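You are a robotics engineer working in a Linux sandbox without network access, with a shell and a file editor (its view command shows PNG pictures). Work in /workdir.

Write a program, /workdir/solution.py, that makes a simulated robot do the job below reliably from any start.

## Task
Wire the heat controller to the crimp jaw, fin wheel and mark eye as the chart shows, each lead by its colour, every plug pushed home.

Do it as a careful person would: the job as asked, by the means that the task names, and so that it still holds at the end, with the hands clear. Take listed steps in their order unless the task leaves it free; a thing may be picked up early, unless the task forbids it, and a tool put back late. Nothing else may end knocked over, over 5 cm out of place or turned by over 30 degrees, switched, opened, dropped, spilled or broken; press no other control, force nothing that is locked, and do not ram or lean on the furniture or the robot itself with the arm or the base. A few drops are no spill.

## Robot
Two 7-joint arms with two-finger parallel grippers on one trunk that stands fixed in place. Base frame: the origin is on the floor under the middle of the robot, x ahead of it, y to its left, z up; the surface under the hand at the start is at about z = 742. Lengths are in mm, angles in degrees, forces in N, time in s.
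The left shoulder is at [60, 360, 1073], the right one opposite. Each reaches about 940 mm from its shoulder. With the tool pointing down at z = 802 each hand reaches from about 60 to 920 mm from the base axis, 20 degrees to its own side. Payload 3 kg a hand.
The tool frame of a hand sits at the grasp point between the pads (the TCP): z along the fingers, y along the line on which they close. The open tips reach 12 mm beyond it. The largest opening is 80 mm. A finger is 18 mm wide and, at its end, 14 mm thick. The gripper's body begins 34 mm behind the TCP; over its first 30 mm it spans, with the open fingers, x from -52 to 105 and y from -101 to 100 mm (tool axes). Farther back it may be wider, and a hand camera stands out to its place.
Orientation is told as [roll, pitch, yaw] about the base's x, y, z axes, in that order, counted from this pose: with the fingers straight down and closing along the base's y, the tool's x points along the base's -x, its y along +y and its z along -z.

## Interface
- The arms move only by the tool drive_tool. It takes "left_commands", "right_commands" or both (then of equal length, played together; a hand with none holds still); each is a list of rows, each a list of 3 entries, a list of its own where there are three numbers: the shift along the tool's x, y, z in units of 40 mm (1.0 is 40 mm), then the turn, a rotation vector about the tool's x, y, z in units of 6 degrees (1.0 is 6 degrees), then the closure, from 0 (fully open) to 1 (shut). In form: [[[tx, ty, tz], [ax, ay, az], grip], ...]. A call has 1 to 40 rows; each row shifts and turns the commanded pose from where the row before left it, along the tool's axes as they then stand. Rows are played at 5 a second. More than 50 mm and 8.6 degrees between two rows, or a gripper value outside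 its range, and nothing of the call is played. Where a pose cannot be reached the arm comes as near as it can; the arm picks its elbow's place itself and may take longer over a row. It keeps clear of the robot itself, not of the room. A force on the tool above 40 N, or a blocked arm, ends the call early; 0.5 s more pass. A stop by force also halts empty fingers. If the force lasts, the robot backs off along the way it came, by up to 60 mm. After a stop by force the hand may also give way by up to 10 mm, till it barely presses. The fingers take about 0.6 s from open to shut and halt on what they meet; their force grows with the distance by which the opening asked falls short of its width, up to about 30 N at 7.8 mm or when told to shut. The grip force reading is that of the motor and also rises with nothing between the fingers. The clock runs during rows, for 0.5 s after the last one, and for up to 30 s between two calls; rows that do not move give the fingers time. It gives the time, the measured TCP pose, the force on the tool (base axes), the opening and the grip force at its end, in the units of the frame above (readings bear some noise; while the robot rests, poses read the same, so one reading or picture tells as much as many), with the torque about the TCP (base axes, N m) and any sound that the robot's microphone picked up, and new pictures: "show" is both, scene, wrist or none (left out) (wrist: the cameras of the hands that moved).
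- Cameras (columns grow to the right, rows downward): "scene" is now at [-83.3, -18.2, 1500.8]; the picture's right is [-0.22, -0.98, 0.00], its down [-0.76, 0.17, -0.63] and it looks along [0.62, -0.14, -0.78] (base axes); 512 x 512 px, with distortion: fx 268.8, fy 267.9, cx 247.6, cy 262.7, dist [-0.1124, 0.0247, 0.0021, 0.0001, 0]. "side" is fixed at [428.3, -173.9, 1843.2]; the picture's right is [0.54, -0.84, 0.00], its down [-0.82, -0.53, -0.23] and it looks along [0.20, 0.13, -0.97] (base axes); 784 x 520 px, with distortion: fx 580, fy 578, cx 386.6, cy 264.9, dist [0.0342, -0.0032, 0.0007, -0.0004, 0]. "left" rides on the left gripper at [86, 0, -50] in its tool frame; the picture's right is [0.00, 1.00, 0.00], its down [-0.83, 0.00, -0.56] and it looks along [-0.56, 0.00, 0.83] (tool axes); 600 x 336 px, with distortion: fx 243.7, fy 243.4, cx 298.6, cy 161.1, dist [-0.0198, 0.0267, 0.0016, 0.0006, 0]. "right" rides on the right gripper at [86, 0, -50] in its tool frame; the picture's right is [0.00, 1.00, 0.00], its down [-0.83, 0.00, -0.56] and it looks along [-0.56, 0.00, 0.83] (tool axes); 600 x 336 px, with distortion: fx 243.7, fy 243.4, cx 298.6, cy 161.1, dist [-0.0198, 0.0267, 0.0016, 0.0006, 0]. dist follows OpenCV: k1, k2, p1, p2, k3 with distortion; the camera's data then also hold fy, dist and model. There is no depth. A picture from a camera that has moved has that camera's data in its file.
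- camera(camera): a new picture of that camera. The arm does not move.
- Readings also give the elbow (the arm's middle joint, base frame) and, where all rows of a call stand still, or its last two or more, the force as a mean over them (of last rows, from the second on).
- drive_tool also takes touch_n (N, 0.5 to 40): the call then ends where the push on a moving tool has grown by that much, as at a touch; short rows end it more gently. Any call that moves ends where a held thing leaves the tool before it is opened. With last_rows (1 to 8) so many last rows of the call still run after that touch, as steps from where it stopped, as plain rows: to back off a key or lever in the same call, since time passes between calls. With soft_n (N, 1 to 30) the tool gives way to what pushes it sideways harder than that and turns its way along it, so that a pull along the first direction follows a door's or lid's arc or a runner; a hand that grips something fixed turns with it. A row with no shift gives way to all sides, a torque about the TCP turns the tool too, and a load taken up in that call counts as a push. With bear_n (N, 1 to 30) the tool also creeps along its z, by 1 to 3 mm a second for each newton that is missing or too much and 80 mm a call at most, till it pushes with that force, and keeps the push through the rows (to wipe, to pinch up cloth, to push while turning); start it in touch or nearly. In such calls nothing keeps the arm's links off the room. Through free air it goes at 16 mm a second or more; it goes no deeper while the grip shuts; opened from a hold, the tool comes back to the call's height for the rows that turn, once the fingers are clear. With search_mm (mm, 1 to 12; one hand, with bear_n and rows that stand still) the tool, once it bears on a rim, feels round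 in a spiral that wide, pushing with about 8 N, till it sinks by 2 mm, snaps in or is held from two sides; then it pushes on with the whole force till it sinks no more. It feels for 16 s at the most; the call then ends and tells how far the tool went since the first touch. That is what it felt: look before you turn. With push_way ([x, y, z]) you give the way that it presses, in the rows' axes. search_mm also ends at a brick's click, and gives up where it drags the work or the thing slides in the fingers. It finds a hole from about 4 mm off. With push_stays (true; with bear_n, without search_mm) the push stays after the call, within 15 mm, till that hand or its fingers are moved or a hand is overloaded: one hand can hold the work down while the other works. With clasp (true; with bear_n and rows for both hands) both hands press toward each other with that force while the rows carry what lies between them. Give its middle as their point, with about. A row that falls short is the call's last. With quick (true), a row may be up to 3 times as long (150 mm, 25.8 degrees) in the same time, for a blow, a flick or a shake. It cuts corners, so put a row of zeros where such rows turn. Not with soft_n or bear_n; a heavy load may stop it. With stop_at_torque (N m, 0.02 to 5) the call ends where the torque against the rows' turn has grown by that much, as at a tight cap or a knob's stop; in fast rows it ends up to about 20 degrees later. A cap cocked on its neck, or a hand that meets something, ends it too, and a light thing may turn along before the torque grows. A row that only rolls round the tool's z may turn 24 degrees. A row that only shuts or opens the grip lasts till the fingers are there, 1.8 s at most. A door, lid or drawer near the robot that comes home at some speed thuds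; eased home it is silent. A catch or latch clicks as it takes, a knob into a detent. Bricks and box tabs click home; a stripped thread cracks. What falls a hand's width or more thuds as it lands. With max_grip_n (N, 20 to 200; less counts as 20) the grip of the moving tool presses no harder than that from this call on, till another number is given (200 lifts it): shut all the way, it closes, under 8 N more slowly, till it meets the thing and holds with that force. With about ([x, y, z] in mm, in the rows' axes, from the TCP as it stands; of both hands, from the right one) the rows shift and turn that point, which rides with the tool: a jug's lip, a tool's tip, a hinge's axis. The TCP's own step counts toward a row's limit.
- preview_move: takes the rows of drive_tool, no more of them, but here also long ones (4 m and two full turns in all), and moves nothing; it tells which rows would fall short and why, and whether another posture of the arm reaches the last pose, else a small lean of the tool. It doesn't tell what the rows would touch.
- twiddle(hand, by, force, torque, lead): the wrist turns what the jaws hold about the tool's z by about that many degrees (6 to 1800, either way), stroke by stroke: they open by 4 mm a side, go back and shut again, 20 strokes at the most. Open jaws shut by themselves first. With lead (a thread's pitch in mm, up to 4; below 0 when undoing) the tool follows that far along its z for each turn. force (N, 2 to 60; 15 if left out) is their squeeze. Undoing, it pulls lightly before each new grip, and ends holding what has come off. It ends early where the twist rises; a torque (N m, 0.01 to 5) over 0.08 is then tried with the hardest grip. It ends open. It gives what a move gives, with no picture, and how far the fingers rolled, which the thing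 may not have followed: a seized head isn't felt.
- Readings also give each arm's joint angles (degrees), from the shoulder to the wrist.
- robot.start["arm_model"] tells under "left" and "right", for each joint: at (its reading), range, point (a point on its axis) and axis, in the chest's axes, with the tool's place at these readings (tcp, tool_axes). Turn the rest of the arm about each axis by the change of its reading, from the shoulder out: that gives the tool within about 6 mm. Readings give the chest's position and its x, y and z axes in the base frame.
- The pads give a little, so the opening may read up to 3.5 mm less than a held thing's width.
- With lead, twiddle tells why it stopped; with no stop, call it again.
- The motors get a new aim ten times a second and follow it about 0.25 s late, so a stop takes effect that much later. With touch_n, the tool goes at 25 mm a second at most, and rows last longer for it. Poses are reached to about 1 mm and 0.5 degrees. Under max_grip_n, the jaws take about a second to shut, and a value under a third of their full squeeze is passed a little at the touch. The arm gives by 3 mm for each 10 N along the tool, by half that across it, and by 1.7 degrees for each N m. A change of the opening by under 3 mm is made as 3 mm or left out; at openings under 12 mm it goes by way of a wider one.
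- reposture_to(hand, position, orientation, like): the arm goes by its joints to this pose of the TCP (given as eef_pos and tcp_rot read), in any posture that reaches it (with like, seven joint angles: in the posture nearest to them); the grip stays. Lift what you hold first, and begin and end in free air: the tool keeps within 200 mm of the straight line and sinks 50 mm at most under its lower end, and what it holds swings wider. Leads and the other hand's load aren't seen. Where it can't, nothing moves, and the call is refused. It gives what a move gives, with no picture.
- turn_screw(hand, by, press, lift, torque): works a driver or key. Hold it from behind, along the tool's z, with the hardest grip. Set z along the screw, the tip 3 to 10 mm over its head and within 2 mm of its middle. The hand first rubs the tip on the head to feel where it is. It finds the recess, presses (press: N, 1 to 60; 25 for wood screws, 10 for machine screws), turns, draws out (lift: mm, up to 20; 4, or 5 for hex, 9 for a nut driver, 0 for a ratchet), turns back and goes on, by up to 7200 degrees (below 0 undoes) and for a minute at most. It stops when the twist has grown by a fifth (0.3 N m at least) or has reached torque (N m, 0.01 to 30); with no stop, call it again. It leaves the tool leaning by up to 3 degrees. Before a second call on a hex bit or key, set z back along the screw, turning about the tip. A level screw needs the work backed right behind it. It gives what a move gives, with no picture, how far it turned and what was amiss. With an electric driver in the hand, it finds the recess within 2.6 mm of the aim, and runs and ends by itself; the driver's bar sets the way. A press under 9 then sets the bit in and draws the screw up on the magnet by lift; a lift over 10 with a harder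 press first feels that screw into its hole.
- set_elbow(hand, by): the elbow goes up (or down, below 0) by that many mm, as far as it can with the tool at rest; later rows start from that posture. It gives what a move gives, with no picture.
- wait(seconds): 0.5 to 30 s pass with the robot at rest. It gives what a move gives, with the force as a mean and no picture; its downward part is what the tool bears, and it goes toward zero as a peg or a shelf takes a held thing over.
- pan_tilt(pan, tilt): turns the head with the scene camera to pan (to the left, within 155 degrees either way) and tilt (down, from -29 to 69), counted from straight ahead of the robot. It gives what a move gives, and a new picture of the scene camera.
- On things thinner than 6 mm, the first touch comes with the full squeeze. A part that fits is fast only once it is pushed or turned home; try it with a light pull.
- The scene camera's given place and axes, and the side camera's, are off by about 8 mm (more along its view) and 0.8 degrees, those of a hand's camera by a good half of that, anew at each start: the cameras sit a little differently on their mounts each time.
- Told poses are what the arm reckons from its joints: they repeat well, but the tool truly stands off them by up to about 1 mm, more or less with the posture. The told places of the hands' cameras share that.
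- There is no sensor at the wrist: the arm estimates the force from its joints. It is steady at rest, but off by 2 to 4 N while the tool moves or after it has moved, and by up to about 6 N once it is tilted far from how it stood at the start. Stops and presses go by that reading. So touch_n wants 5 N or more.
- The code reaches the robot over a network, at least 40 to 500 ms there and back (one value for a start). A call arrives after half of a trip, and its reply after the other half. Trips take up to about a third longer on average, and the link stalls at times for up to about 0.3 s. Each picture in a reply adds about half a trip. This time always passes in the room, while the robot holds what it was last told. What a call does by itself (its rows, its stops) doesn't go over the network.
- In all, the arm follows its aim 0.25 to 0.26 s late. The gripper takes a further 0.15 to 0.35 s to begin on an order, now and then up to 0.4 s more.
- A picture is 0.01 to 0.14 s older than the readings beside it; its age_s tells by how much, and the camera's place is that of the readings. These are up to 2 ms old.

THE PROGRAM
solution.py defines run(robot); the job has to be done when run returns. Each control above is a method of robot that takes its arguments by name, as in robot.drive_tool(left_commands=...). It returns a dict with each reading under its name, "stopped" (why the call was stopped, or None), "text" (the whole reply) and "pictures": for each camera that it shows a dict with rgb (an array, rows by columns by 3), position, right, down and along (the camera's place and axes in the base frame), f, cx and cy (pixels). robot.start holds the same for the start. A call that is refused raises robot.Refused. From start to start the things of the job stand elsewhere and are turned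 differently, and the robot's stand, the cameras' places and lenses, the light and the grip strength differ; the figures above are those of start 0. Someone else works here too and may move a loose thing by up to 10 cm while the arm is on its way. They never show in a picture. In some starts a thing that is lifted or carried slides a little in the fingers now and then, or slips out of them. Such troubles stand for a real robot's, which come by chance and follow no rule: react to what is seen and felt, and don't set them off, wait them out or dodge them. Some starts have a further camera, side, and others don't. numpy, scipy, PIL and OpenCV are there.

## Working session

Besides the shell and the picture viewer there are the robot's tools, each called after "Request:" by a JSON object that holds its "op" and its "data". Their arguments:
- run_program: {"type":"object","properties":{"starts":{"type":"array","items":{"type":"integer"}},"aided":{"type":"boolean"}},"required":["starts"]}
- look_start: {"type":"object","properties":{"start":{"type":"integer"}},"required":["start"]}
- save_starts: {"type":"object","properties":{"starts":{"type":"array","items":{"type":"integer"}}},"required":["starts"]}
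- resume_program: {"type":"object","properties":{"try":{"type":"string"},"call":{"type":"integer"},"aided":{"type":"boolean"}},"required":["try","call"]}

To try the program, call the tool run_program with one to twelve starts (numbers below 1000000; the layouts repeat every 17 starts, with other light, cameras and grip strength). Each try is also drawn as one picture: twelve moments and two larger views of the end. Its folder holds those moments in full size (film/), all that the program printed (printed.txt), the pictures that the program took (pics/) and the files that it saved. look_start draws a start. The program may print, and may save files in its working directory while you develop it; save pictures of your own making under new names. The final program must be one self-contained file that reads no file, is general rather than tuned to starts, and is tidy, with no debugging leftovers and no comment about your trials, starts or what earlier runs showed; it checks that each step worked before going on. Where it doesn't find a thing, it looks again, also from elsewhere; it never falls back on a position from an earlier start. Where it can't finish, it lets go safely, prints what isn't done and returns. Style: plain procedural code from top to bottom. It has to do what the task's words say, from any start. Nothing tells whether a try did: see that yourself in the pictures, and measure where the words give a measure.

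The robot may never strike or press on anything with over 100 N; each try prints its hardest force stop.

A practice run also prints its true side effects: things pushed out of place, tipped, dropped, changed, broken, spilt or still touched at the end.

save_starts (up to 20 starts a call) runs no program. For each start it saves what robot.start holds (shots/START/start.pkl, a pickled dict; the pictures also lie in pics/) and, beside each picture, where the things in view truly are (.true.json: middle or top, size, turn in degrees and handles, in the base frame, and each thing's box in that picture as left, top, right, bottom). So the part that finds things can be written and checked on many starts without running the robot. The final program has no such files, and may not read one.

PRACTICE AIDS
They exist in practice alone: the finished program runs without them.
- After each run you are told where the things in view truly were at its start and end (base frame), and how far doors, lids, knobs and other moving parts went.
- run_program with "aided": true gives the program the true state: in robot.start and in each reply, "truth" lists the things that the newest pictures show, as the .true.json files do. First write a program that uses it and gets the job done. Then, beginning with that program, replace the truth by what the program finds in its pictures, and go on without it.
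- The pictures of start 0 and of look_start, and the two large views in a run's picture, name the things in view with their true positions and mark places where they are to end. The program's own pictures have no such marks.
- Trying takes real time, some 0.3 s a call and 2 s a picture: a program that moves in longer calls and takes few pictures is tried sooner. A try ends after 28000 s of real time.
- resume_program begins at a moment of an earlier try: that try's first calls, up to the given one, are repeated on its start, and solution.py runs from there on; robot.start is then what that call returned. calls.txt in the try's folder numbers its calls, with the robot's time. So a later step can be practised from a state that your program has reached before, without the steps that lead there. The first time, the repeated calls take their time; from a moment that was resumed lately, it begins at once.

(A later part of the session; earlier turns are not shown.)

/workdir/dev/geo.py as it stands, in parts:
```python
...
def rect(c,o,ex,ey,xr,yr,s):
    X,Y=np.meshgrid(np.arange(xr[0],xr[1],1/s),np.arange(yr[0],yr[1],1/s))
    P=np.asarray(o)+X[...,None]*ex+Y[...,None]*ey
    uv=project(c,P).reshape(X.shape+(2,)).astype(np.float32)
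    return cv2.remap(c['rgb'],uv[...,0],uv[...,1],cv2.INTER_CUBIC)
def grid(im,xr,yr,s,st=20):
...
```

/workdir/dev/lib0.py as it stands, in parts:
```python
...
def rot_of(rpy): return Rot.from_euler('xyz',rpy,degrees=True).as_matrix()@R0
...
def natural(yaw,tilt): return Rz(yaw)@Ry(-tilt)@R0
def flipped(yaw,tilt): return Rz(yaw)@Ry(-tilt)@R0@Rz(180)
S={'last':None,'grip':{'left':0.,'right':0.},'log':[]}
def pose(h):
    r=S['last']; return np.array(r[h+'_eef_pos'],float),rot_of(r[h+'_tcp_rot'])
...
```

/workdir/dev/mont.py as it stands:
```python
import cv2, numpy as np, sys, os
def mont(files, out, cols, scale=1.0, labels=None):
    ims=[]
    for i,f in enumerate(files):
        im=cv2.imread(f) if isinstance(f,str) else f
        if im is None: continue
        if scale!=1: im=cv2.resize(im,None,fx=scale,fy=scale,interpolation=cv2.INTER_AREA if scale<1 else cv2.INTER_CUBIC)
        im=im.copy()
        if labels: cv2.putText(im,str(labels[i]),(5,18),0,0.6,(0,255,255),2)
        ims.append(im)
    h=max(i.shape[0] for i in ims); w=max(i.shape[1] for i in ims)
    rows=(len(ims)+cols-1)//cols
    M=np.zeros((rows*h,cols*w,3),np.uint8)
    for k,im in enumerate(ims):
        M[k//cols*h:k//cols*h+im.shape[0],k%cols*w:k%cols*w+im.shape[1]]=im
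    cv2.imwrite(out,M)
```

```bash
cd /workdir; sed 's/\["right joints allow a turn about the tool.s z of: [^]]*\]"//' runs/003_start0/printed.txt | cut -c1-250 | head -42; cd dev; python3 -c "
from mont import *
import pickle
L=pickle.load(open('../runs/003_start0/log.pkl','rb'))
mont([d['rgb'][:,:,::-1] for d in L if d['cam'] in('left','right')][1:],'m1.png',3,1.0,[d['tag'] for d in L if d['cam'] in('left','right')][1:])
"
```

```text
t=2.7 move left [ 450  400 1050] err [-0.1  0.5 -0.3] 0.10 F [0.2, -1.3, 0.7] open 80.1 J [6.7, -26.6, -12.1, 148.4, -6.3, 57.9, -0.8] stop None
ik [[  18.   22.   -0.  119. -101.   18.  -60.]] [5.01986173e-13]
rep 6.0 [660.7, -149.8, 907.9] [17.1, 22.2, 0.5, 119.3, -100.8, 18.3, -60.4] None
['stopped', 'text', 'taken', 'truth', 'pictures']
t=8.3 move right [ 660.6 -150.1  798. ] err [0.  0.2 0. ] 0.37 F [1.7, -0.8, 2.0] open 31.9 J [16.7, 36.4, 2.1, 112.6, -119.2, 21.9, -40.2] stop None
still 9.2 [660.7, -149.9, 798.1] [-0.5, 44.9, 171.6] F [1.7, -0.8, 2.0] T [0.44, -0.03, 0.12] 31.9 0.0 None ]
still 10.2 [660.7, -149.9, 798.1] [-0.5, 44.9, 171.6] F [1.7, -0.8, 1.9] T [0.44, -0.02, 0.12] 31.9 0.0 None ]
t=11.6 move right [ 660.6 -150.1  766. ] err [-0.1 -0.   0. ] 0.22 F [2.5, -1.0, 1.2] open 31.9 J [16.6, 40.8, 2.8, 110.4, -122.7, 24.0, -36.7] stop None
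still 12.9 [660.3, -150.3, 765.8] [0.1, 45.1, 172.0] F [3.1, -1.5, 1.7] T [0.49, 0.16, 0.24] 31.9 0.0 None ]
touch 15.2 [660.4, -149.8, 756.4] [0.1, 45.1, 172.0] F [1.3, -0.8, 1.9] T [0.34, 0.11, 0.15] 31.9 0.0 stopped in row 7 (right hand): the force on the tool changed by as much as was asked; the commanded pose now lies on the row's line, as far along as
still 16.6 [660.5, -149.8, 756.3] [0.1, 45.1, 172.0] F [1.2, -0.9, 2.0] T [0.35, 0.09, 0.16] 31.9 0.1 None ]
t=17.7 move right [ 660.6 -150.1  758. ] err [-0.1  0.4 -0.6] 0.14 F [1.6, -0.6, 1.5] open 31.9 J [16.5, 41.9, 2.9, 109.8, -123.4, 24.4, -35.9] stop None
still 19.1 [660.5, -149.7, 757.3] [0.1, 45.1, 172.0] F [1.6, -0.6, 1.4] T [0.34, 0.12, 0.17] 31.9 0.0 None ]
shut 20.9 [660.2, -149.8, 758.5] [0.1, 45.1, 172.0] F [1.8, -0.9, 1.4] T [0.32, 0.1, 0.15] 13.4 30.5 None ]
lift 23.0 [660.8, -149.9, 794.2] [0.1, 45.1, 172.0] F [2.0, -1.1, 0.3] T [0.4, 0.0, 0.13] 13.4 30.0 None ]
[{'name': 'blue plug', 'centre': [668.0, -151.0, 785.0], 'size': [14.0, 14.0, 56.0], 'yaw': -98.0, 'tilt': 90, 'foot_top_z': [777.0, 792.0]}, {'name': 'blue plug', 'centre': [646.0, -201.0, 749.0], 'size': [14.0, 14.0, 56.0], 'yaw': -103.0, 'tilt': 9
t=24.6 move right [ 659.4 -190.9  795.2] err [-0.5  0.5  0.1] 0.31 F [2.6, -0.8, 1.8] open 13.4 J [12.0, 35.6, 2.5, 113.8, -132.1, 18.8, -34.1] stop None
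still 25.9 [659.0, -191.3, 794.8] [0.1, 44.7, 175.7] F [2.4, -1.6, 1.7] T [0.41, 0.14, 0.1] 13.4 30.2 None ]
t=27.3 move right [ 689.3 -193.1  795.2] err [-0.1  0.3  1. ] 0.51 F [0.5, -0.8, 1.8] open 13.4 J [11.5, 38.8, 1.6, 107.9, -130.6, 16.5, -37.2] stop None
still 28.6 [689.1, -193.3, 795.8] [0.2, 45.3, 176.3] F [1.3, -0.9, 1.7] T [0.33, -0.06, 0.23] 13.4 30.3 None ]
[{'name': 'blue plug', 'centre': [696.0, -193.0, 787.0], 'size': [14.0, 14.0, 56.0], 'yaw': -94.0, 'tilt': 90, 'foot_top_z': [779.0, 794.0]}, {'name': 'blue plug', 'centre': [650.0, -204.0, 749.0], 'size': [14.0, 14.0, 56.0], 'yaw': -88.0, 'tilt': 90
step 30.5 [691.9, -193.5, 795.5] [0.2, 45.2, 176.3] F [2.0, -0.7, 1.5] T [0.37, -0.11, 0.2] 13.4 30.2 None ]
step 31.9 [693.5, -193.3, 795.8] [0.2, 45.2, 176.3] F [0.7, -0.4, 1.6] T [0.33, -0.21, 0.15] 13.4 30.0 None ]
step 33.3 [695.5, -193.0, 795.6] [0.2, 45.2, 176.3] F [0.6, -1.3, 1.3] T [0.44, -0.22, 0.2] 13.4 30.0 None ]
step 34.6 [697.5, -193.3, 795.5] [0.2, 45.2, 176.3] F [-0.6, -1.5, 1.9] T [0.53, -0.25, 0.18] 13.4 30.0 None ]
step 36.0 [699.4, -193.7, 795.6] [0.2, 45.2, 176.3] F [0.4, -0.8, 1.7] T [0.51, -0.2, 0.15] 13.4 30.5 None ]
step 37.4 [701.0, -193.8, 796.1] [0.1, 45.3, 176.4] F [0.8, 0.4, 2.7] T [0.51, -0.05, 0.22] 13.4 30.2 None ]
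step 38.7 [702.2, -193.8, 796.2] [0.1, 45.2, 176.3] F [-1.1, 0.1, 3.0] T [0.53, 0.05, 0.25] 13.4 30.3 None ]
step 40.1 [703.2, -193.9, 796.1] [0.1, 45.1, 176.3] F [-3.6, -0.8, 2.4] T [0.59, 0.01, 0.28] 13.4 29.9 None ]
step 41.4 [705.5, -194.0, 796.0] [0.2, 45.1, 176.3] F [-4.1, -0.4, 1.7] T [0.35, -0.03, 0.07] 13.4 30.3 None ]
step 42.8 [705.9, -194.1, 796.0] [0.2, 45.0, 176.4] F [-7.4, 0.5, 2.4] T [0.35, -0.08, 0.14] 13.4 29.8 None ]
step 44.2 [706.4, -194.2, 796.2] [0.2, 45.0, 176.3] F [-9.9, -1.0, 4.0] T [0.32, 0.05, 0.1] 13.4 30.0 None ]
step 45.5 [707.5, -194.0, 796.3] [0.2, 44.8, 176.3] F [-14.2, -1.2, 5.4] T [0.3, 0.07, 0.12] 13.4 30.1 None ]
step 46.9 [709.2, -194.2, 796.1] [0.1, 44.8, 176.3] F [-13.3, -1.5, 5.5] T [0.35, 0.06, 0.17] 13.4 29.3 None ]
step 48.3 [711.5, -194.4, 796.3] [0.1, 44.8, 176.3] F [-13.2, -2.5, 5.5] T [0.43, 0.11, 0.2] 13.4 30.1 None , 'heard: snap']
[{'name': 'blue plug', 'centre': [718.0, -195.0, 787.0], 'size': [14.0, 14.0, 56.0], 'yaw': -94.0, 'tilt': 90, 'foot_top_z': [779.0, 794.0]}, {'name': 'blue plug', 'centre': [663.0, -213.0, 749.0], 'size': [14.0, 14.0, 56.0], 'yaw': -89.0, 'tilt': 90
[11.6, 41.5, 0.2, 103.1, -126.7, 13.9, -41.4]
back 50.4 [711.6, -194.4, 796.2] [0.1, 44.9, 176.2] F [-11.5, -2.8, 5.3] T [0.43, 0.1, 0.2] 13.4 29.9 None ]
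back 51.8 [711.6, -194.4, 796.2] [0.1, 45.0, 176.3] F [-8.1, -1.0, 4.5] T [0.44, 0.1, 0.21] 13.4 30.1 None ]
back 53.2 [711.6, -194.4, 796.1] [0.1, 45.0, 176.3] F [-5.6, -0.9, 4.1] T [0.47, 0.09, 0.24] 13.4 30.0 None ]
back 54.5 [711.5, -194.4, 796.1] [0.1, 45.1, 176.3] F [-3.3, -0.8, 3.6] T [0.49, 0.08, 0.25] 13.4 29.9 None ]
back 55.9 [711.5, -194.5, 796.1] [0.1, 45.2, 176.3] F [-0.9, -0.6, 3.1] T [0.47, 0.09, 0.27] 13.4 29.9 None ]
```

View /workdir/dev/m1.png

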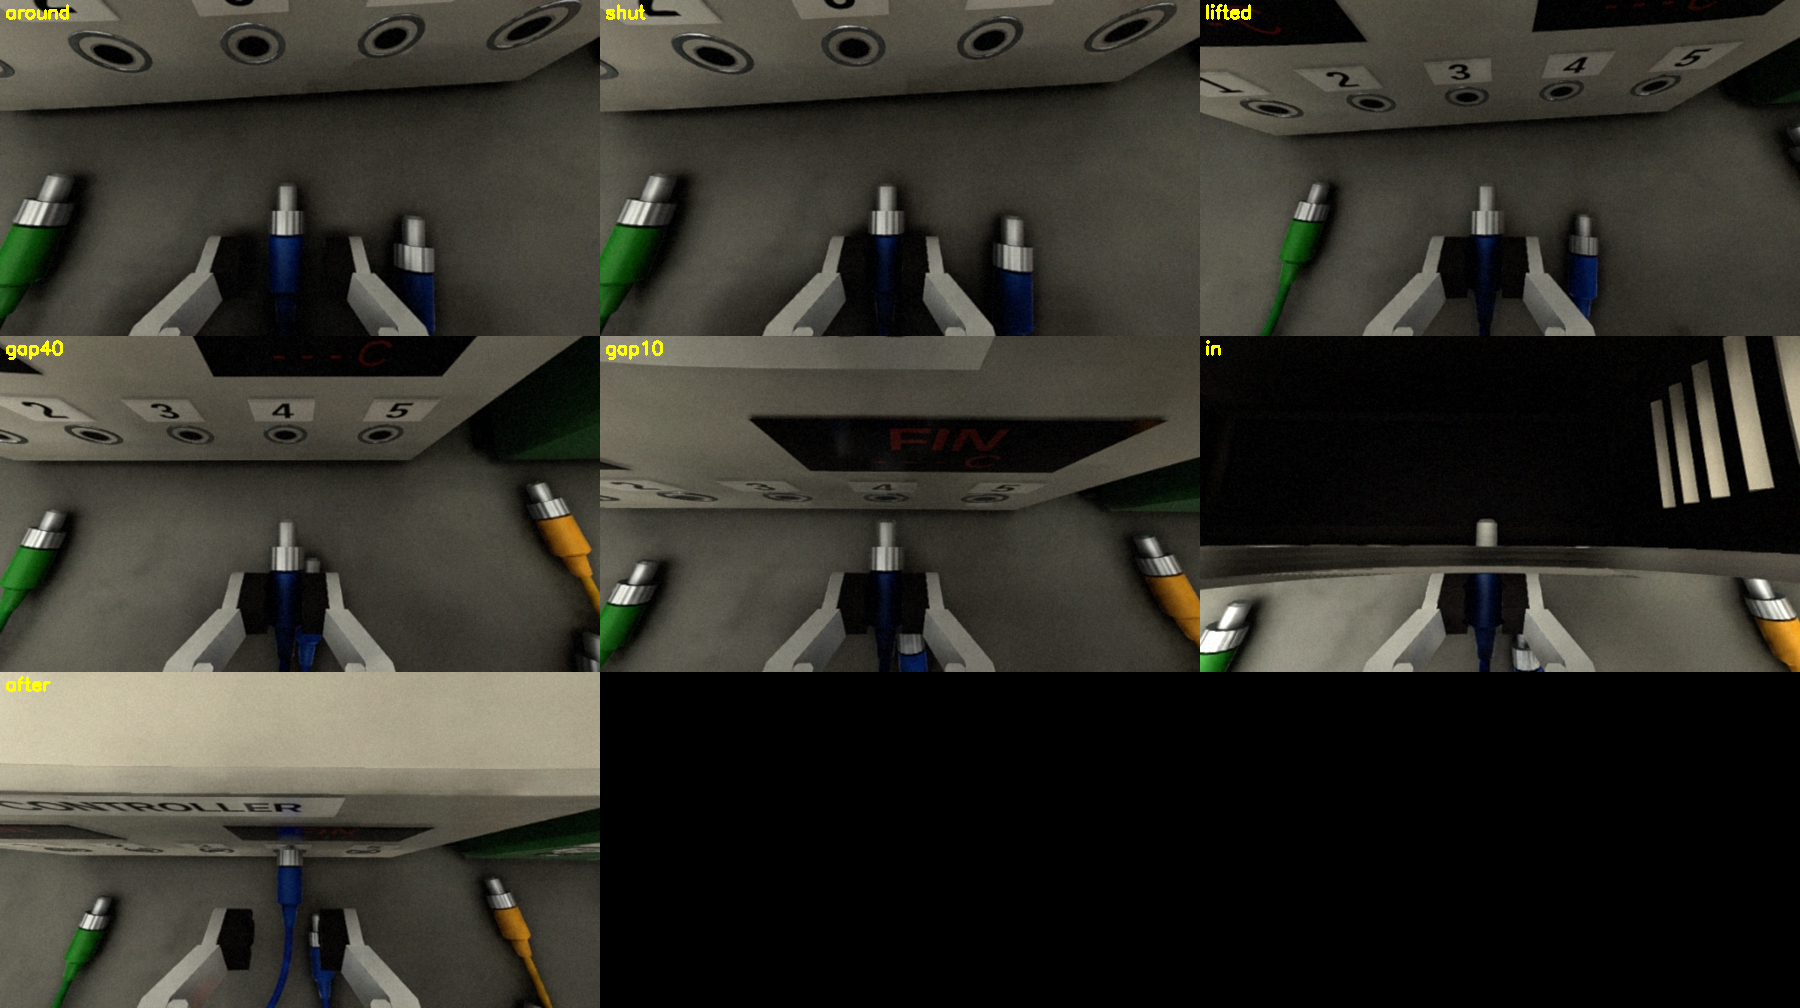

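```bash
cd /workdir; grep -o "stopped in row.*" runs/003_start0/printed.txt | cut -c1-300; cd dev; cat > e3.py <<'E'
def both(robot,pl,pr,R):
    rows={}
    for h,p in(('left',pl),('right',pr)):
        p0,Ra=pose(h); rv=Rot.from_matrix(Ra.T@R).as_rotvec(degrees=True); n=12; rr=[];Q=Ra
        for i in range(n):
            rr.append([(Q.T@(p-p0)/n/40).tolist(),(rv/n/6).tolist(),0]); Q=Q@Rot.from_rotvec(rv/n,degrees=True).as_matrix()
        rows[h+'_commands']=rr+[[[0,0,0],[0,0,0],0]]*2
    r=robot.drive_tool(**rows,show='wrist'); S['last']=r
    for c,d in r['pictures'].items():
        d=dict(d); d['state']={k:v for k,v in r.items() if k!='pictures'}; d['cam']=c; d['tag']=c; d['truth']=r.get('truth'); S['log'].append(d)
    pickle.dump(S['log'],open('log.pkl','wb'))
def run(robot):
    S['last']=robot.start
    both(robot,np.array([480,330,1000.]),np.array([480,-130,1000.]),natural(0,20))
    both(robot,np.array([480,60,1000.]),np.array([480,-420,1000.]),natural(0,20))
E
cat lib0.py e3.py > ../solution.py
```

```text
stopped in row 7 (right hand): the force on the tool changed by as much as was asked; the commanded pose now lies on the row's line, as far along as the tool got ["right joints allow a turn about the tool's z of: [200.0, -250.0]", "stopped in row 7 (right hand): the force on the tool changed by as m
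```

Request:
{"op": "run_program", "data": {"starts": [1,2,3,4,5,6,7,8,9,11,13,14], "aided": true}}

```text
start 1: the program ran to its end; ended at 7 s after 2 calls; force stops 0; side effects: none; picture: runs/004_start1/film.png
truly, at the start (base frame, mm): green lead middle [505.0, 38.0, 737.0]; green plug middle [642.0, 85.0, 741.0], turned -94.0 degrees; green plug middle [607.0, -70.0, 741.0], turned -117.0 degrees; red lead middle [596.0, 331.0, 737.0]; red plug middle [741.0, 391.0, 741.0], turned -79.0 degrees; red plug middle [693.0, 244.0, 741.0], turned -93.0 degrees; yellow lead middle [482.0, -285.0, 737.0]; yellow plug middle [584.0, -237.0, 741.0], turned -103.0 degrees; yellow plug middle [626.0, -336.0, 741.0], turned -96.0 degrees; blue lead middle [617.0, 14.0, 737.0]; blue plug middle [741.0, 58.0, 741.0], turned -88.0 degrees; blue plug middle [744.0, -22.0, 741.0], turned -88.0 degrees; orange lead middle [582.0, -206.0, 737.0]; orange plug middle [712.0, -218.0, 741.0], turned -117.0 degrees; orange plug middle [689.0, -251.0, 741.0], turned -81.0 degrees
truly, at the end (base frame, mm): green lead middle [505.0, 38.0, 737.0]; green plug middle [642.0, 85.0, 741.0], turned -94.0 degrees; green plug middle [607.0, -70.0, 741.0], turned -117.0 degrees; red lead middle [596.0, 331.0, 737.0]; red plug middle [741.0, 391.0, 741.0], turned -79.0 degrees; red plug middle [693.0, 244.0, 741.0], turned -93.0 degrees; yellow lead middle [482.0, -285.0, 737.0]; yellow plug middle [584.0, -237.0, 741.0], turned -103.0 degrees; yellow plug middle [626.0, -336.0, 741.0], turned -96.0 degrees; blue lead middle [617.0, 14.0, 737.0]; blue plug middle [741.0, 58.0, 741.0], turned -88.0 degrees; blue plug middle [744.0, -22.0, 741.0], turned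 -88.0 degrees; orange lead middle [582.0, -206.0, 737.0]; orange plug middle [712.0, -218.0, 741.0], turned -117.0 degrees; orange plug middle [689.0, -251.0, 741.0], turned -81.0 degrees

start 2: the program ran to its end; ended at 7 s after 2 calls; force stops 0; side effects: none; picture: runs/004_start2/film.png
truly, at the start (base frame, mm): green lead middle [602.0, 57.0, 734.0]; green plug middle [729.0, 96.0, 738.0], turned -91.0 degrees; green plug middle [728.0, 16.0, 738.0], turned -91.0 degrees; red lead middle [545.0, 142.0, 734.0]; red plug middle [632.0, 242.0, 738.0], turned -44.0 degrees; red plug middle [677.0, 160.0, 738.0], turned -67.0 degrees; yellow lead middle [508.0, -498.0, 734.0]; yellow plug middle [653.0, -461.0, 738.0], turned -88.0 degrees; yellow plug middle [609.0, -568.0, 738.0], turned -92.0 degrees; blue lead middle [549.0, -146.0, 734.0]; blue plug middle [643.0, -54.0, 738.0], turned -65.0 degrees; blue plug middle [693.0, -171.0, 738.0], turned -87.0 degrees; orange lead middle [519.0, -235.0, 734.0]; orange plug middle [646.0, -208.0, 738.0], turned -88.0 degrees; orange plug middle [642.0, -248.0, 738.0], turned -80.0 degrees
truly, at the end (base frame, mm): green lead middle [602.0, 57.0, 734.0]; green plug middle [729.0, 96.0, 738.0], turned -91.0 degrees; green plug middle [728.0, 16.0, 738.0], turned -91.0 degrees; red lead middle [545.0, 142.0, 734.0]; red plug middle [632.0, 242.0, 738.0], turned -44.0 degrees; red plug middle [677.0, 160.0, 738.0], turned -67.0 degrees; yellow lead middle [508.0, -498.0, 734.0]; yellow plug middle [653.0, -461.0, 738.0], turned -88.0 degrees; yellow plug middle [609.0, -568.0, 738.0], turned -92.0 degrees; blue lead middle [549.0, -146.0, 734.0]; blue plug middle [643.0, -54.0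, 738.0], turned -65.0 degrees; blue plug middle [693.0, -171.0, 738.0], turned -87.0 degrees; orange lead middle [519.0, -235.0, 734.0]; orange plug middle [646.0, -208.0, 738.0], turned -88.0 degrees; orange plug middle [642.0, -248.0, 738.0], turned -80.0 degrees

start 3: the program ran to its end; ended at 8 s after 2 calls; force stops 0; side effects: none; picture: runs/004_start3/film.png
truly, at the start (base frame, mm): green lead middle [647.0, -57.0, 746.0]; green plug middle [791.0, -54.0, 750.0], turned -111.0 degrees; green plug middle [736.0, -146.0, 750.0], turned -96.0 degrees; red lead middle [704.0, 233.0, 746.0]; red plug middle [842.0, 162.0, 750.0], turned -125.0 degrees; red plug middle [720.0, 112.0, 750.0], turned -140.0 degrees; yellow lead middle [492.0, -525.0, 748.0]; yellow plug middle [598.0, -505.0, 751.0], turned -124.0 degrees; yellow plug middle [616.0, -619.0, 750.0], turned -108.0 degrees; blue lead middle [582.0, -240.0, 746.0]; blue plug middle [695.0, -242.0, 750.0], turned -110.0 degrees; blue plug middle [716.0, -265.0, 750.0], turned -90.0 degrees; orange lead middle [549.0, -405.0, 748.0]; orange plug middle [671.0, -310.0, 750.0], turned -66.0 degrees; orange plug middle [666.0, -443.0, 750.0], turned -91.0 degrees
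truly, at the end (base frame, mm): green lead middle [647.0, -57.0, 746.0]; green plug middle [791.0, -54.0, 750.0], turned -111.0 degrees; green plug middle [736.0, -146.0, 750.0], turned -96.0 degrees; red lead middle [704.0, 233.0, 746.0]; red plug middle [842.0, 162.0, 750.0], turned -125.0 degrees; red plug middle [720.0, 112.0, 750.0], turned -140.0 degrees; yellow lead middle [492.0, -525.0, 748.0]; yellow plug middle [598.0, -505.0, 751.0], turned -124.0 degrees; yellow plug middle [616.0, -619.0, 750.0], turned -108.0 degrees; blue lead middle [582.0, -240.0, 746.0]; blue plug middle [695.0, -242.0, 750.0], turned -110.0 degrees; blue plug middle [716.0, -265.0, 750.0], turned -90.0 degrees; orange lead middle [549.0, -405.0, 748.0]; orange plug middle [671.0, -310.0, 750.0], turned -66.0 degrees; orange plug middle [666.0, -443.0, 750.0], turned -91.0 degrees

start 4: the program ran to its end; ended at 7 s after 2 calls; force stops 0; side effects: none; picture: runs/004_start4/film.png
truly, at the start (base frame, mm): green lead middle [597.0, 43.0, 748.0]; green plug middle [730.0, 84.0, 752.0], turned -101.0 degrees; green plug middle [700.0, -65.0, 752.0], turned -113.0 degrees; red lead middle [640.0, 266.0, 748.0]; red plug middle [750.0, 174.0, 752.0], turned -144.0 degrees; red plug middle [665.0, 146.0, 752.0], turned -147.0 degrees; yellow lead middle [464.0, -363.0, 748.0]; yellow plug middle [587.0, -358.0, 752.0], turned -146.0 degrees; yellow plug middle [554.0, -462.0, 752.0], turned -136.0 degrees; blue lead middle [534.0, -167.0, 748.0]; blue plug middle [625.0, -113.0, 752.0], turned -90.0 degrees; blue plug middle [682.0, -164.0, 752.0], turned -81.0 degrees; orange lead middle [482.0, -255.0, 748.0]; orange plug middle [612.0, -213.0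, 752.0], turned -84.0 degrees; orange plug middle [601.0, -267.0, 752.0], turned -77.0 degrees
truly, at the end (base frame, mm): green lead middle [597.0, 43.0, 748.0]; green plug middle [730.0, 84.0, 752.0], turned -101.0 degrees; green plug middle [700.0, -65.0, 752.0], turned -113.0 degrees; red lead middle [640.0, 266.0, 748.0]; red plug middle [750.0, 174.0, 752.0], turned -144.0 degrees; red plug middle [665.0, 146.0, 752.0], turned -147.0 degrees; yellow lead middle [464.0, -363.0, 748.0]; yellow plug middle [587.0, -358.0, 752.0], turned -146.0 degrees; yellow plug middle [554.0, -462.0, 752.0], turned -136.0 degrees; blue lead middle [534.0, -167.0, 748.0]; blue plug middle [625.0, -113.0, 752.0], turned -90.0 degrees; blue plug middle [682.0, -164.0, 752.0], turned -81.0 degrees; orange lead middle [482.0, -255.0, 748.0]; orange plug middle [612.0, -213.0, 752.0], turned -84.0 degrees; orange plug middle [601.0, -267.0, 752.0], turned -77.0 degrees

start 5: the program ran to its end; ended at 8 s after 2 calls; force stops 0; side effects: none; picture: runs/004_start5/film.png
truly, at the start (base frame, mm): green lead middle [617.0, -11.0, 734.0]; green plug middle [758.0, 12.0, 738.0], turned -94.0 degrees; green plug middle [723.0, -70.0, 738.0], turned -91.0 degrees; red lead middle [743.0, 205.0, 734.0]; red plug middle [857.0, 140.0, 738.0], turned -151.0 degrees; red plug middle [778.0, 71.0, 738.0], turned -141.0 degrees; yellow lead middle [426.0, -350.0, 734.0]; yellow plug middle [565.0, -317.0, 738.0], turned -103.0 degrees; yellow plug middle [534.0, -419.0, 738.0], turned -94.0 degrees; blue lead middle [561.0, -39.0, 735.0]; blue plug middle [692.0, -115.0, 738.0], turned -126.0 degrees; blue plug middle [546.0, -175.0, 738.0], turned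 -170.0 degrees; orange lead middle [473.0, -352.0, 734.0]; orange plug middle [578.0, -272.0, 738.0], turned -70.0 degrees; orange plug middle [605.0, -347.0, 738.0], turned -70.0 degrees
truly, at the end (base frame, mm): green lead middle [617.0, -11.0, 734.0]; green plug middle [758.0, 12.0, 738.0], turned -94.0 degrees; green plug middle [723.0, -70.0, 738.0], turned -91.0 degrees; red lead middle [743.0, 205.0, 734.0]; red plug middle [857.0, 140.0, 738.0], turned -151.0 degrees; red plug middle [778.0, 71.0, 738.0], turned -141.0 degrees; yellow lead middle [426.0, -350.0, 734.0]; yellow plug middle [565.0, -317.0, 738.0], turned -103.0 degrees; yellow plug middle [534.0, -419.0, 738.0], turned -94.0 degrees; blue lead middle [561.0, -39.0, 735.0]; blue plug middle [692.0, -115.0, 738.0], turned -126.0 degrees; blue plug middle [546.0, -175.0, 738.0], turned -170.0 degrees; orange lead middle [473.0, -352.0, 734.0]; orange plug middle [578.0, -272.0, 738.0], turned -70.0 degrees; orange plug middle [605.0, -347.0, 738.0], turned -70.0 degrees

start 6: the program ran to its end; ended at 7 s after 2 calls; force stops 0; side effects: none; picture: runs/004_start6/film.png
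truly, at the start (base frame, mm): green lead middle [534.0, 94.0, 734.0]; green plug middle [658.0, 52.0, 737.0], turned -125.0 degrees; green plug middle [612.0, -12.0, 738.0], turned -127.0 degrees; red lead middle [449.0, 95.0, 733.0]; red plug middle [566.0, 153.0, 737.0], turned -80.0 degrees; red plug middle [582.0, 74.0, 737.0], turned -80.0 degrees; yellow lead middle [364.0, -448.0, 733.0]; yellow plug middle [490.0, -373.0, 737.0], turned -73.0 degrees; yellow plug middle [486.0, -491.0, 737.0], turned -83.0 degrees; blue lead middle [578.0, -51.0, 733.0]; blue plug middle [722.0, 1.0, 737.0], turned -76.0 degrees; blue plug middle [672.0, -119.0, 737.0], turned -106.0 degrees; orange lead middle [512.0, -368.0, 733.0]; orange plug middle [617.0, -287.0, 737.0], turned -70.0 degrees; orange plug middle [644.0, -363.0, 737.0], turned -70.0 degrees
truly, at the end (base frame, mm): green lead middle [534.0, 94.0, 734.0]; green plug middle [658.0, 52.0, 737.0], turned -125.0 degrees; green plug middle [612.0, -12.0, 738.0], turned -127.0 degrees; red lead middle [449.0, 95.0, 733.0]; red plug middle [566.0, 153.0, 737.0], turned -80.0 degrees; red plug middle [582.0, 74.0, 737.0], turned -80.0 degrees; yellow lead middle [364.0, -448.0, 733.0]; yellow plug middle [490.0, -373.0, 737.0], turned -73.0 degrees; yellow plug middle [486.0, -491.0, 737.0], turned -83.0 degrees; blue lead middle [578.0, -51.0, 733.0]; blue plug middle [722.0, 1.0, 737.0], turned -76.0 degrees; blue plug middle [672.0, -119.0, 737.0], turned -106.0 degrees; orange lead middle [512.0, -368.0, 733.0]; orange plug middle [617.0, -287.0, 737.0], turned -70.0 degrees; orange plug middle [644.0, -363.0, 737.0], turned -70.0 degrees

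start 7: the program ran to its end; ended at 7 s after 2 calls; force stops 0; side effects: none; picture: runs/004_start7/film.png
truly, at the start (base frame, mm): green lead middle [633.0, -34.0, 743.0]; green plug middle [756.0, 10.0, 747.0], turned -78.0 degrees; green plug middle [754.0, -109.0, 747.0], turned -109.0 degrees; red lead middle [649.0, 116.0, 743.0]; red plug middle [717.0, 210.0, 747.0], turned -59.0 degrees; red plug middle [780.0, 173.0, 747.0], turned -54.0 degrees; yellow lead middle [525.0, -426.0, 743.0]; yellow plug middle [661.0, -506.0, 747.0], turned -129.0 degrees; yellow plug middle [528.0, -547.0, 747.0], turned -145.0 degrees; blue lead middle [566.0, -219.0, 746.0]; blue plug middle [681.0, -126.0, 747.0], turned -67.0 degrees; blue plug middle [672.0, -225.0, 749.0], turned -58.0 degrees; orange lead middle [513.0, -307.0, 743.0]; orange plug middle [637.0, -285.0, 747.0], turned -105.0 degrees; orange plug middle [637.0, -350.0, 747.0], turned -78.0 degrees
truly, at the end (base frame, mm): green lead middle [633.0, -34.0, 743.0]; green plug middle [756.0, 10.0, 747.0], turned -78.0 degrees; green plug middle [754.0, -109.0, 747.0], turned -109.0 degrees; red lead middle [649.0, 116.0, 743.0]; red plug middle [717.0, 210.0, 747.0], turned -59.0 degrees; red plug middle [780.0, 173.0, 747.0], turned -54.0 degrees; yellow lead middle [525.0, -426.0, 743.0]; yellow plug middle [661.0, -506.0, 747.0], turned -129.0 degrees; yellow plug middle [528.0, -547.0, 747.0], turned -145.0 degrees; blue lead middle [566.0, -219.0, 746.0]; blue plug middle [681.0, -126.0, 747.0], turned -67.0 degrees; blue plug middle [672.0, -225.0, 749.0], turned -58.0 degrees; orange lead middle [513.0, -307.0, 743.0]; orange plug middle [637.0, -285.0,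 747.0], turned -105.0 degrees; orange plug middle [637.0, -350.0, 747.0], turned -78.0 degrees

start 8: the program ran to its end; ended at 8 s after 2 calls; force stops 0; side effects: none; picture: runs/004_start8/film.png
truly, at the start (base frame, mm): green lead middle [615.0, 262.0, 738.0]; green plug middle [738.0, 292.0, 742.0], turned -104.0 degrees; green plug middle [737.0, 182.0, 742.0], turned -113.0 degrees; red lead middle [582.0, 372.0, 739.0]; red plug middle [675.0, 483.0, 742.0], turned -71.0 degrees; red plug middle [684.0, 407.0, 742.0], turned -36.0 degrees; yellow lead middle [632.0, -129.0, 738.0]; yellow plug middle [749.0, -32.0, 742.0], turned -52.0 degrees; yellow plug middle [752.0, -210.0, 742.0], turned -111.0 degrees; blue lead middle [585.0, 71.0, 738.0]; blue plug middle [716.0, 114.0, 742.0], turned -85.0 degrees; blue plug middle [698.0, 71.0, 742.0], turned -65.0 degrees; orange lead middle [610.0, -135.0, 739.0]; orange plug middle [671.0, -40.0, 742.0], turned -70.0 degrees; orange plug middle [769.0, -124.0, 742.0], turned -77.0 degrees
truly, at the end (base frame, mm): green lead middle [615.0, 262.0, 738.0]; green plug middle [738.0, 292.0, 742.0], turned -104.0 degrees; green plug middle [737.0, 182.0, 742.0], turned -113.0 degrees; red lead middle [582.0, 372.0, 739.0]; red plug middle [675.0, 483.0, 742.0], turned -71.0 degrees; red plug middle [684.0, 407.0, 742.0], turned -36.0 degrees; yellow lead middle [632.0, -129.0, 738.0]; yellow plug middle [749.0, -32.0, 742.0], turned -52.0 degrees; yellow plug middle [752.0, -210.0, 742.0], turned -111.0 degrees; blue lead middle [585.0, 71.0, 738.0]; blue plug middle [716.0, 114.0, 742.0], turned -85.0 degrees; blue plug middle [698.0, 71.0, 742.0], turned -65.0 degrees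; orange lead middle [610.0, -135.0, 739.0]; orange plug middle [671.0, -40.0, 742.0], turned -70.0 degrees; orange plug middle [769.0, -124.0, 742.0], turned -77.0 degrees

start 9: the program ran to its end; ended at 7 s after 2 calls; force stops 0; side effects: none; picture: runs/004_start9/film.png
truly, at the start (base frame, mm): green lead middle [559.0, 47.0, 745.0]; green plug middle [709.0, 44.0, 748.0], turned -102.0 degrees; green plug middle [638.0, -46.0, 748.0], turned -110.0 degrees; red lead middle [633.0, 283.0, 744.0]; red plug middle [766.0, 255.0, 748.0], turned -128.0 degrees; red plug middle [708.0, 171.0, 748.0], turned -123.0 degrees; yellow lead middle [419.0, -495.0, 744.0]; yellow plug middle [556.0, -448.0, 748.0], turned -78.0 degrees; yellow plug middle [523.0, -533.0, 748.0], turned -60.0 degrees; blue lead middle [559.0, 6.0, 744.0]; blue plug middle [710.0, -2.0, 748.0], turned -102.0 degrees; blue plug middle [631.0, -94.0, 748.0], turned -116.0 degrees; orange lead middle [465.0, -239.0, 744.0]; orange plug middle [561.0, -138.0, 748.0], turned -47.0 degrees; orange plug middle [587.0, -223.0, 748.0], turned -47.0 degrees
truly, at the end (base frame, mm): green lead middle [559.0, 47.0, 745.0]; green plug middle [709.0, 44.0, 748.0], turned -102.0 degrees; green plug middle [638.0, -46.0, 748.0], turned -110.0 degrees; red lead middle [633.0, 283.0, 744.0]; red plug middle [766.0, 255.0, 748.0], turned -128.0 degrees; red plug middle [708.0, 171.0, 748.0], turned -123.0 degrees; yellow lead middle [419.0, -495.0, 744.0]; yellow plug middle [556.0, -448.0, 748.0], turned -78.0 degrees; yellow plug middle [523.0, -533.0, 748.0], turned -60.0 degrees; blue lead middle [559.0, 6.0, 744.0]; blue plug middle [710.0, -2.0, 748.0], turned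 -102.0 degrees; blue plug middle [631.0, -94.0, 748.0], turned -116.0 degrees; orange lead middle [465.0, -239.0, 744.0]; orange plug middle [561.0, -138.0, 748.0], turned -47.0 degrees; orange plug middle [587.0, -223.0, 748.0], turned -47.0 degrees

start 11: the program ran to its end; ended at 8 s after 2 calls; force stops 0; side effects: none; picture: runs/004_start11/film.png
truly, at the start (base frame, mm): green lead middle [451.0, -110.0, 738.0]; green plug middle [589.0, -68.0, 741.0], turned -77.0 degrees; green plug middle [560.0, -173.0, 741.0], turned -94.0 degrees; red lead middle [498.0, 31.0, 737.0]; red plug middle [623.0, 49.0, 741.0], turned -105.0 degrees; red plug middle [622.0, -16.0, 741.0], turned -90.0 degrees; yellow lead middle [446.0, -514.0, 737.0]; yellow plug middle [567.0, -437.0, 741.0], turned -70.0 degrees; yellow plug middle [564.0, -523.0, 741.0], turned -66.0 degrees; blue lead middle [554.0, -135.0, 740.0]; blue plug middle [692.0, -122.0, 741.0], turned -136.0 degrees; blue plug middle [634.0, -177.0, 741.0], turned -137.0 degrees; orange lead middle [407.0, -191.0, 736.0]; orange plug middle [538.0, -211.0, 741.0], turned -115.0 degrees; orange plug middle [502.0, -282.0, 741.0], turned -121.0 degrees
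truly, at the end (base frame, mm): green lead middle [451.0, -110.0, 738.0]; green plug middle [589.0, -68.0, 741.0], turned -77.0 degrees; green plug middle [560.0, -173.0, 741.0], turned -94.0 degrees; red lead middle [498.0, 31.0, 737.0]; red plug middle [623.0, 49.0, 741.0], turned -105.0 degrees; red plug middle [622.0, -16.0, 741.0], turned -90.0 degrees; yellow lead middle [446.0, -514.0, 737.0]; yellow plug middle [567.0, -437.0, 741.0], turned -70.0 degrees; yellow plug middle [564.0, -523.0, 741.0], turned -66.0 degrees; blue lead middle [554.0, -135.0, 740.0]; blue plug middle [692.0, -122.0, 741.0], turned -136.0 degrees; blue plug middle [634.0, -177.0, 741.0], turned -137.0 degrees; orange lead middle [407.0, -191.0, 736.0]; orange plug middle [538.0, -211.0, 741.0], turned -115.0 degrees; orange plug middle [502.0, -282.0, 741.0], turned -121.0 degrees

start 13: the program ran to its end; ended at 8 s after 2 calls; force stops 0; side effects: none; picture: runs/004_start13/film.png
truly, at the start (base frame, mm): green lead middle [525.0, -140.0, 751.0]; green plug middle [634.0, -128.0, 755.0], turned -111.0 degrees; green plug middle [660.0, -164.0, 755.0], turned -81.0 degrees; red lead middle [615.0, 16.0, 751.0]; red plug middle [711.0, 107.0, 755.0], turned -65.0 degrees; red plug middle [751.0, 17.0, 755.0], turned -87.0 degrees; yellow lead middle [430.0, -545.0, 751.0]; yellow plug middle [569.0, -478.0, 755.0], turned -77.0 degrees; yellow plug middle [536.0, -623.0, 755.0], turned -90.0 degrees; blue lead middle [530.0, -248.0, 751.0]; blue plug middle [657.0, -260.0, 755.0], turned -109.0 degrees; blue plug middle [644.0, -311.0, 755.0], turned -105.0 degrees; orange lead middle [506.0, -405.0, 751.0]; orange plug middle [629.0, -431.0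, 755.0], turned -111.0 degrees; orange plug middle [622.0, -453.0, 755.0], turned -104.0 degrees
truly, at the end (base frame, mm): green lead middle [525.0, -140.0, 751.0]; green plug middle [634.0, -128.0, 755.0], turned -111.0 degrees; green plug middle [660.0, -164.0, 755.0], turned -81.0 degrees; red lead middle [615.0, 16.0, 751.0]; red plug middle [711.0, 107.0, 755.0], turned -65.0 degrees; red plug middle [751.0, 17.0, 755.0], turned -87.0 degrees; yellow lead middle [430.0, -545.0, 751.0]; yellow plug middle [569.0, -478.0, 755.0], turned -77.0 degrees; yellow plug middle [536.0, -623.0, 755.0], turned -90.0 degrees; blue lead middle [530.0, -248.0, 751.0]; blue plug middle [657.0, -260.0, 755.0], turned -109.0 degrees; blue plug middle [644.0, -311.0, 755.0], turned -105.0 degrees; orange lead middle [506.0, -405.0, 751.0]; orange plug middle [629.0, -431.0, 755.0], turned -111.0 degrees; orange plug middle [622.0, -453.0, 755.0], turned -104.0 degrees

start 14: the program ran to its end; ended at 7 s after 2 calls; force stops 0; side effects: none; picture: runs/004_start14/film.png
truly, at the start (base frame, mm): green lead middle [541.0, 297.0, 746.0]; green plug middle [661.0, 362.0, 750.0], turned -75.0 degrees; green plug middle [667.0, 287.0, 750.0], turned -80.0 degrees; red lead middle [572.0, 446.0, 746.0]; red plug middle [682.0, 459.0, 750.0], turned -109.0 degrees; red plug middle [709.0, 429.0, 750.0], turned -79.0 degrees; yellow lead middle [662.0, -238.0, 746.0]; yellow plug middle [745.0, -136.0, 750.0], turned -67.0 degrees; yellow plug middle [807.0, -240.0, 750.0], turned -60.0 degrees; blue lead middle [616.0, 33.0, 748.0]; blue plug middle [687.0, 141.0, 750.0], turned -53.0 degrees; blue plug middle [742.0, 80.0, 751.0], turned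 -52.0 degrees; orange lead middle [633.0, 8.0, 748.0]; orange plug middle [766.0, -11.0, 750.0], turned -118.0 degrees; orange plug middle [726.0, -83.0, 750.0], turned -113.0 degrees
truly, at the end (base frame, mm): green lead middle [541.0, 297.0, 746.0]; green plug middle [661.0, 362.0, 750.0], turned -75.0 degrees; green plug middle [667.0, 287.0, 750.0], turned -80.0 degrees; red lead middle [572.0, 446.0, 746.0]; red plug middle [682.0, 459.0, 750.0], turned -109.0 degrees; red plug middle [709.0, 429.0, 750.0], turned -79.0 degrees; yellow lead middle [662.0, -238.0, 746.0]; yellow plug middle [745.0, -136.0, 750.0], turned -67.0 degrees; yellow plug middle [807.0, -240.0, 750.0], turned -60.0 degrees; blue lead middle [616.0, 33.0, 748.0]; blue plug middle [687.0, 141.0, 750.0], turned -53.0 degrees; blue plug middle [742.0, 80.0, 751.0], turned -52.0 degrees; orange lead middle [633.0, 8.0, 748.0]; orange plug middle [766.0, -11.0, 750.0], turned -118.0 degrees; orange plug middle [726.0, -83.0, 750.0], turned -113.0 degrees
```

```bash
cd /workdir/dev
python3 -c "
from mont import *
import pickle
ims=[]
for s in (5,13):
    L=pickle.load(open(f'../runs/004_start{s}/log.pkl','rb')); ims+=[d['rgb'][::-1,::-1,::-1] for d in L]
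mont([ims[i] for i in (0,1,3,4,5,7)],'m1.png',3)
"
```

```text
(no output)
```

View /workdir/dev/m1.png

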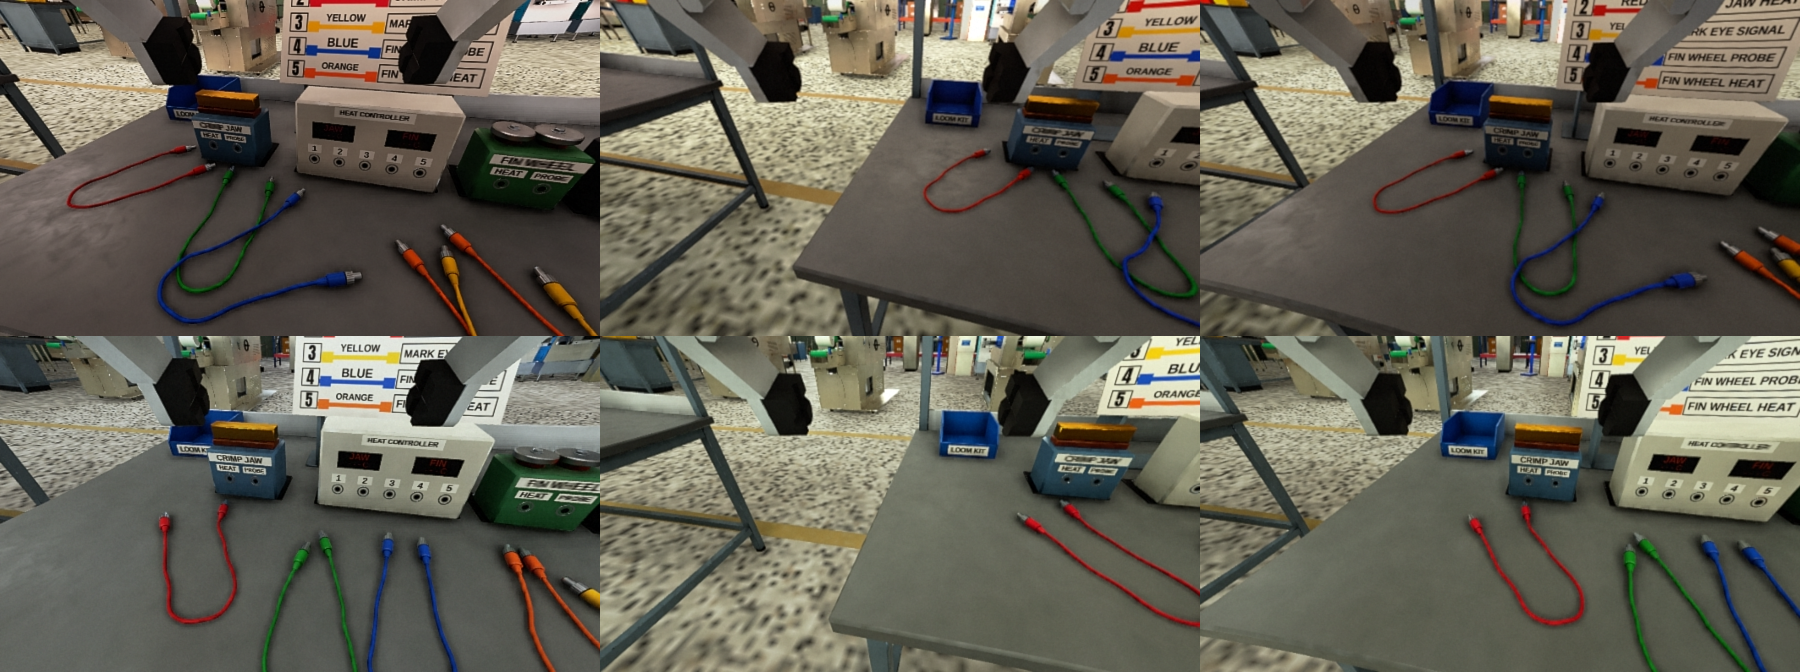

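```bash
cd /workdir/dev; cat > f0.py <<'E'
from mont import *; from geo import *; from lib0 import *
L=pickle.load(open('../runs/002_start0/log.pkl','rb'))
d=L[9]
c=dict(d); Q=Rot.from_rotvec([-0.18,0,-0.13],degrees=True).as_matrix()
st=pickle.load(open('../shots/0/start.pkl','rb')); p=st['pictures']['right']; R=rot_of(st['right_tcp_rot'])
print(R.T@(p['position']-st['right_eef_pos']),R.T@p['along'],R.T@p['right'])
for s in range(0,17,4):
  t=pickle.load(open(f'../shots/{s}/start.pkl','rb'))
  for h in('left','right'):
    q=t['pictures'][h]; Rr=rot_of(t[h+'_tcp_rot']); print((Rr.T@(q['position']-t[h+'_eef_pos'])).round(1),(Rr.T@q['along']).round(3),q['f'],q['cx'],q['cy'],q['dist'])
c['position']=R.T@(p['position']-st['right_eef_pos'])+[0.5,5.03,-1.24]
for k in('right','down','along'): c[k]=Q@R.T@p[k]
c['rgb']=(255*(d['rgb']/255.)**0.6).astype('u1')
ims=[grid(rect(c,[9,0,0],np.array([0,sg,0]),np.array([0,0,-1]),(30,80),(-20,30),12),(30,80),(-20,30),12,5) for sg in(1,-1)]
mont(ims,'m1.png',2)
E
python3 f0.py
```

```text
[ 86.68962061  -0.15114544 -51.34877635] [-5.62445692e-01 -5.20868502e-04  8.26819607e-01] [-1.15431639e-03  1.00000354e+00 -2.02014969e-04]
[ 85.8   0.2 -49.8] [-0.561 -0.001  0.828] 243.7 298.6 161.1 [-0.0198  0.0267  0.0016  0.0006  0.    ]
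[ 86.7  -0.2 -51.3] [-0.562 -0.001  0.827] 243.7 298.6 161.1 [-0.0198  0.0267  0.0016  0.0006  0.    ]
[ 86.2   0.1 -49.8] [-0.563  0.001  0.826] 243.7 298.6 161.1 [-0.0198  0.0267  0.0016  0.0006  0.    ]
[ 86.5   0.1 -52. ] [-0.563  0.001  0.827] 243.7 298.6 161.1 [-0.0198  0.0267  0.0016  0.0006  0.    ]
[ 86.3   0.2 -49.9] [-0.563 -0.002  0.826] 243.7 298.6 161.1 [-0.0198  0.0267  0.0016  0.0006  0.    ]
[ 87.    0.3 -51.5] [-0.563 -0.002  0.827] 243.7 298.6 161.1 [-0.0198  0.0267  0.0016  0.0006  0.    ]
[ 86.4   0.3 -49.7] [-0.561  0.001  0.828] 243.7 298.6 161.1 [-0.0198  0.0267  0.0016  0.0006  0.    ]
[ 86.9  -0.2 -51.5] [-0.561  0.001  0.828] 243.7 298.6 161.1 [-0.0198  0.0267  0.0016  0.0006  0.    ]
[ 86.2   0.3 -49.7] [-0.562 -0.001  0.827] 243.7 298.6 161.1 [-0.0198  0.0267  0.0016  0.0006  0.    ]
[ 87.1   0.1 -51.4] [-0.562 -0.002  0.827] 243.7 298.6 161.1 [-0.0198  0.0267  0.0016  0.0006  0.    ]
```

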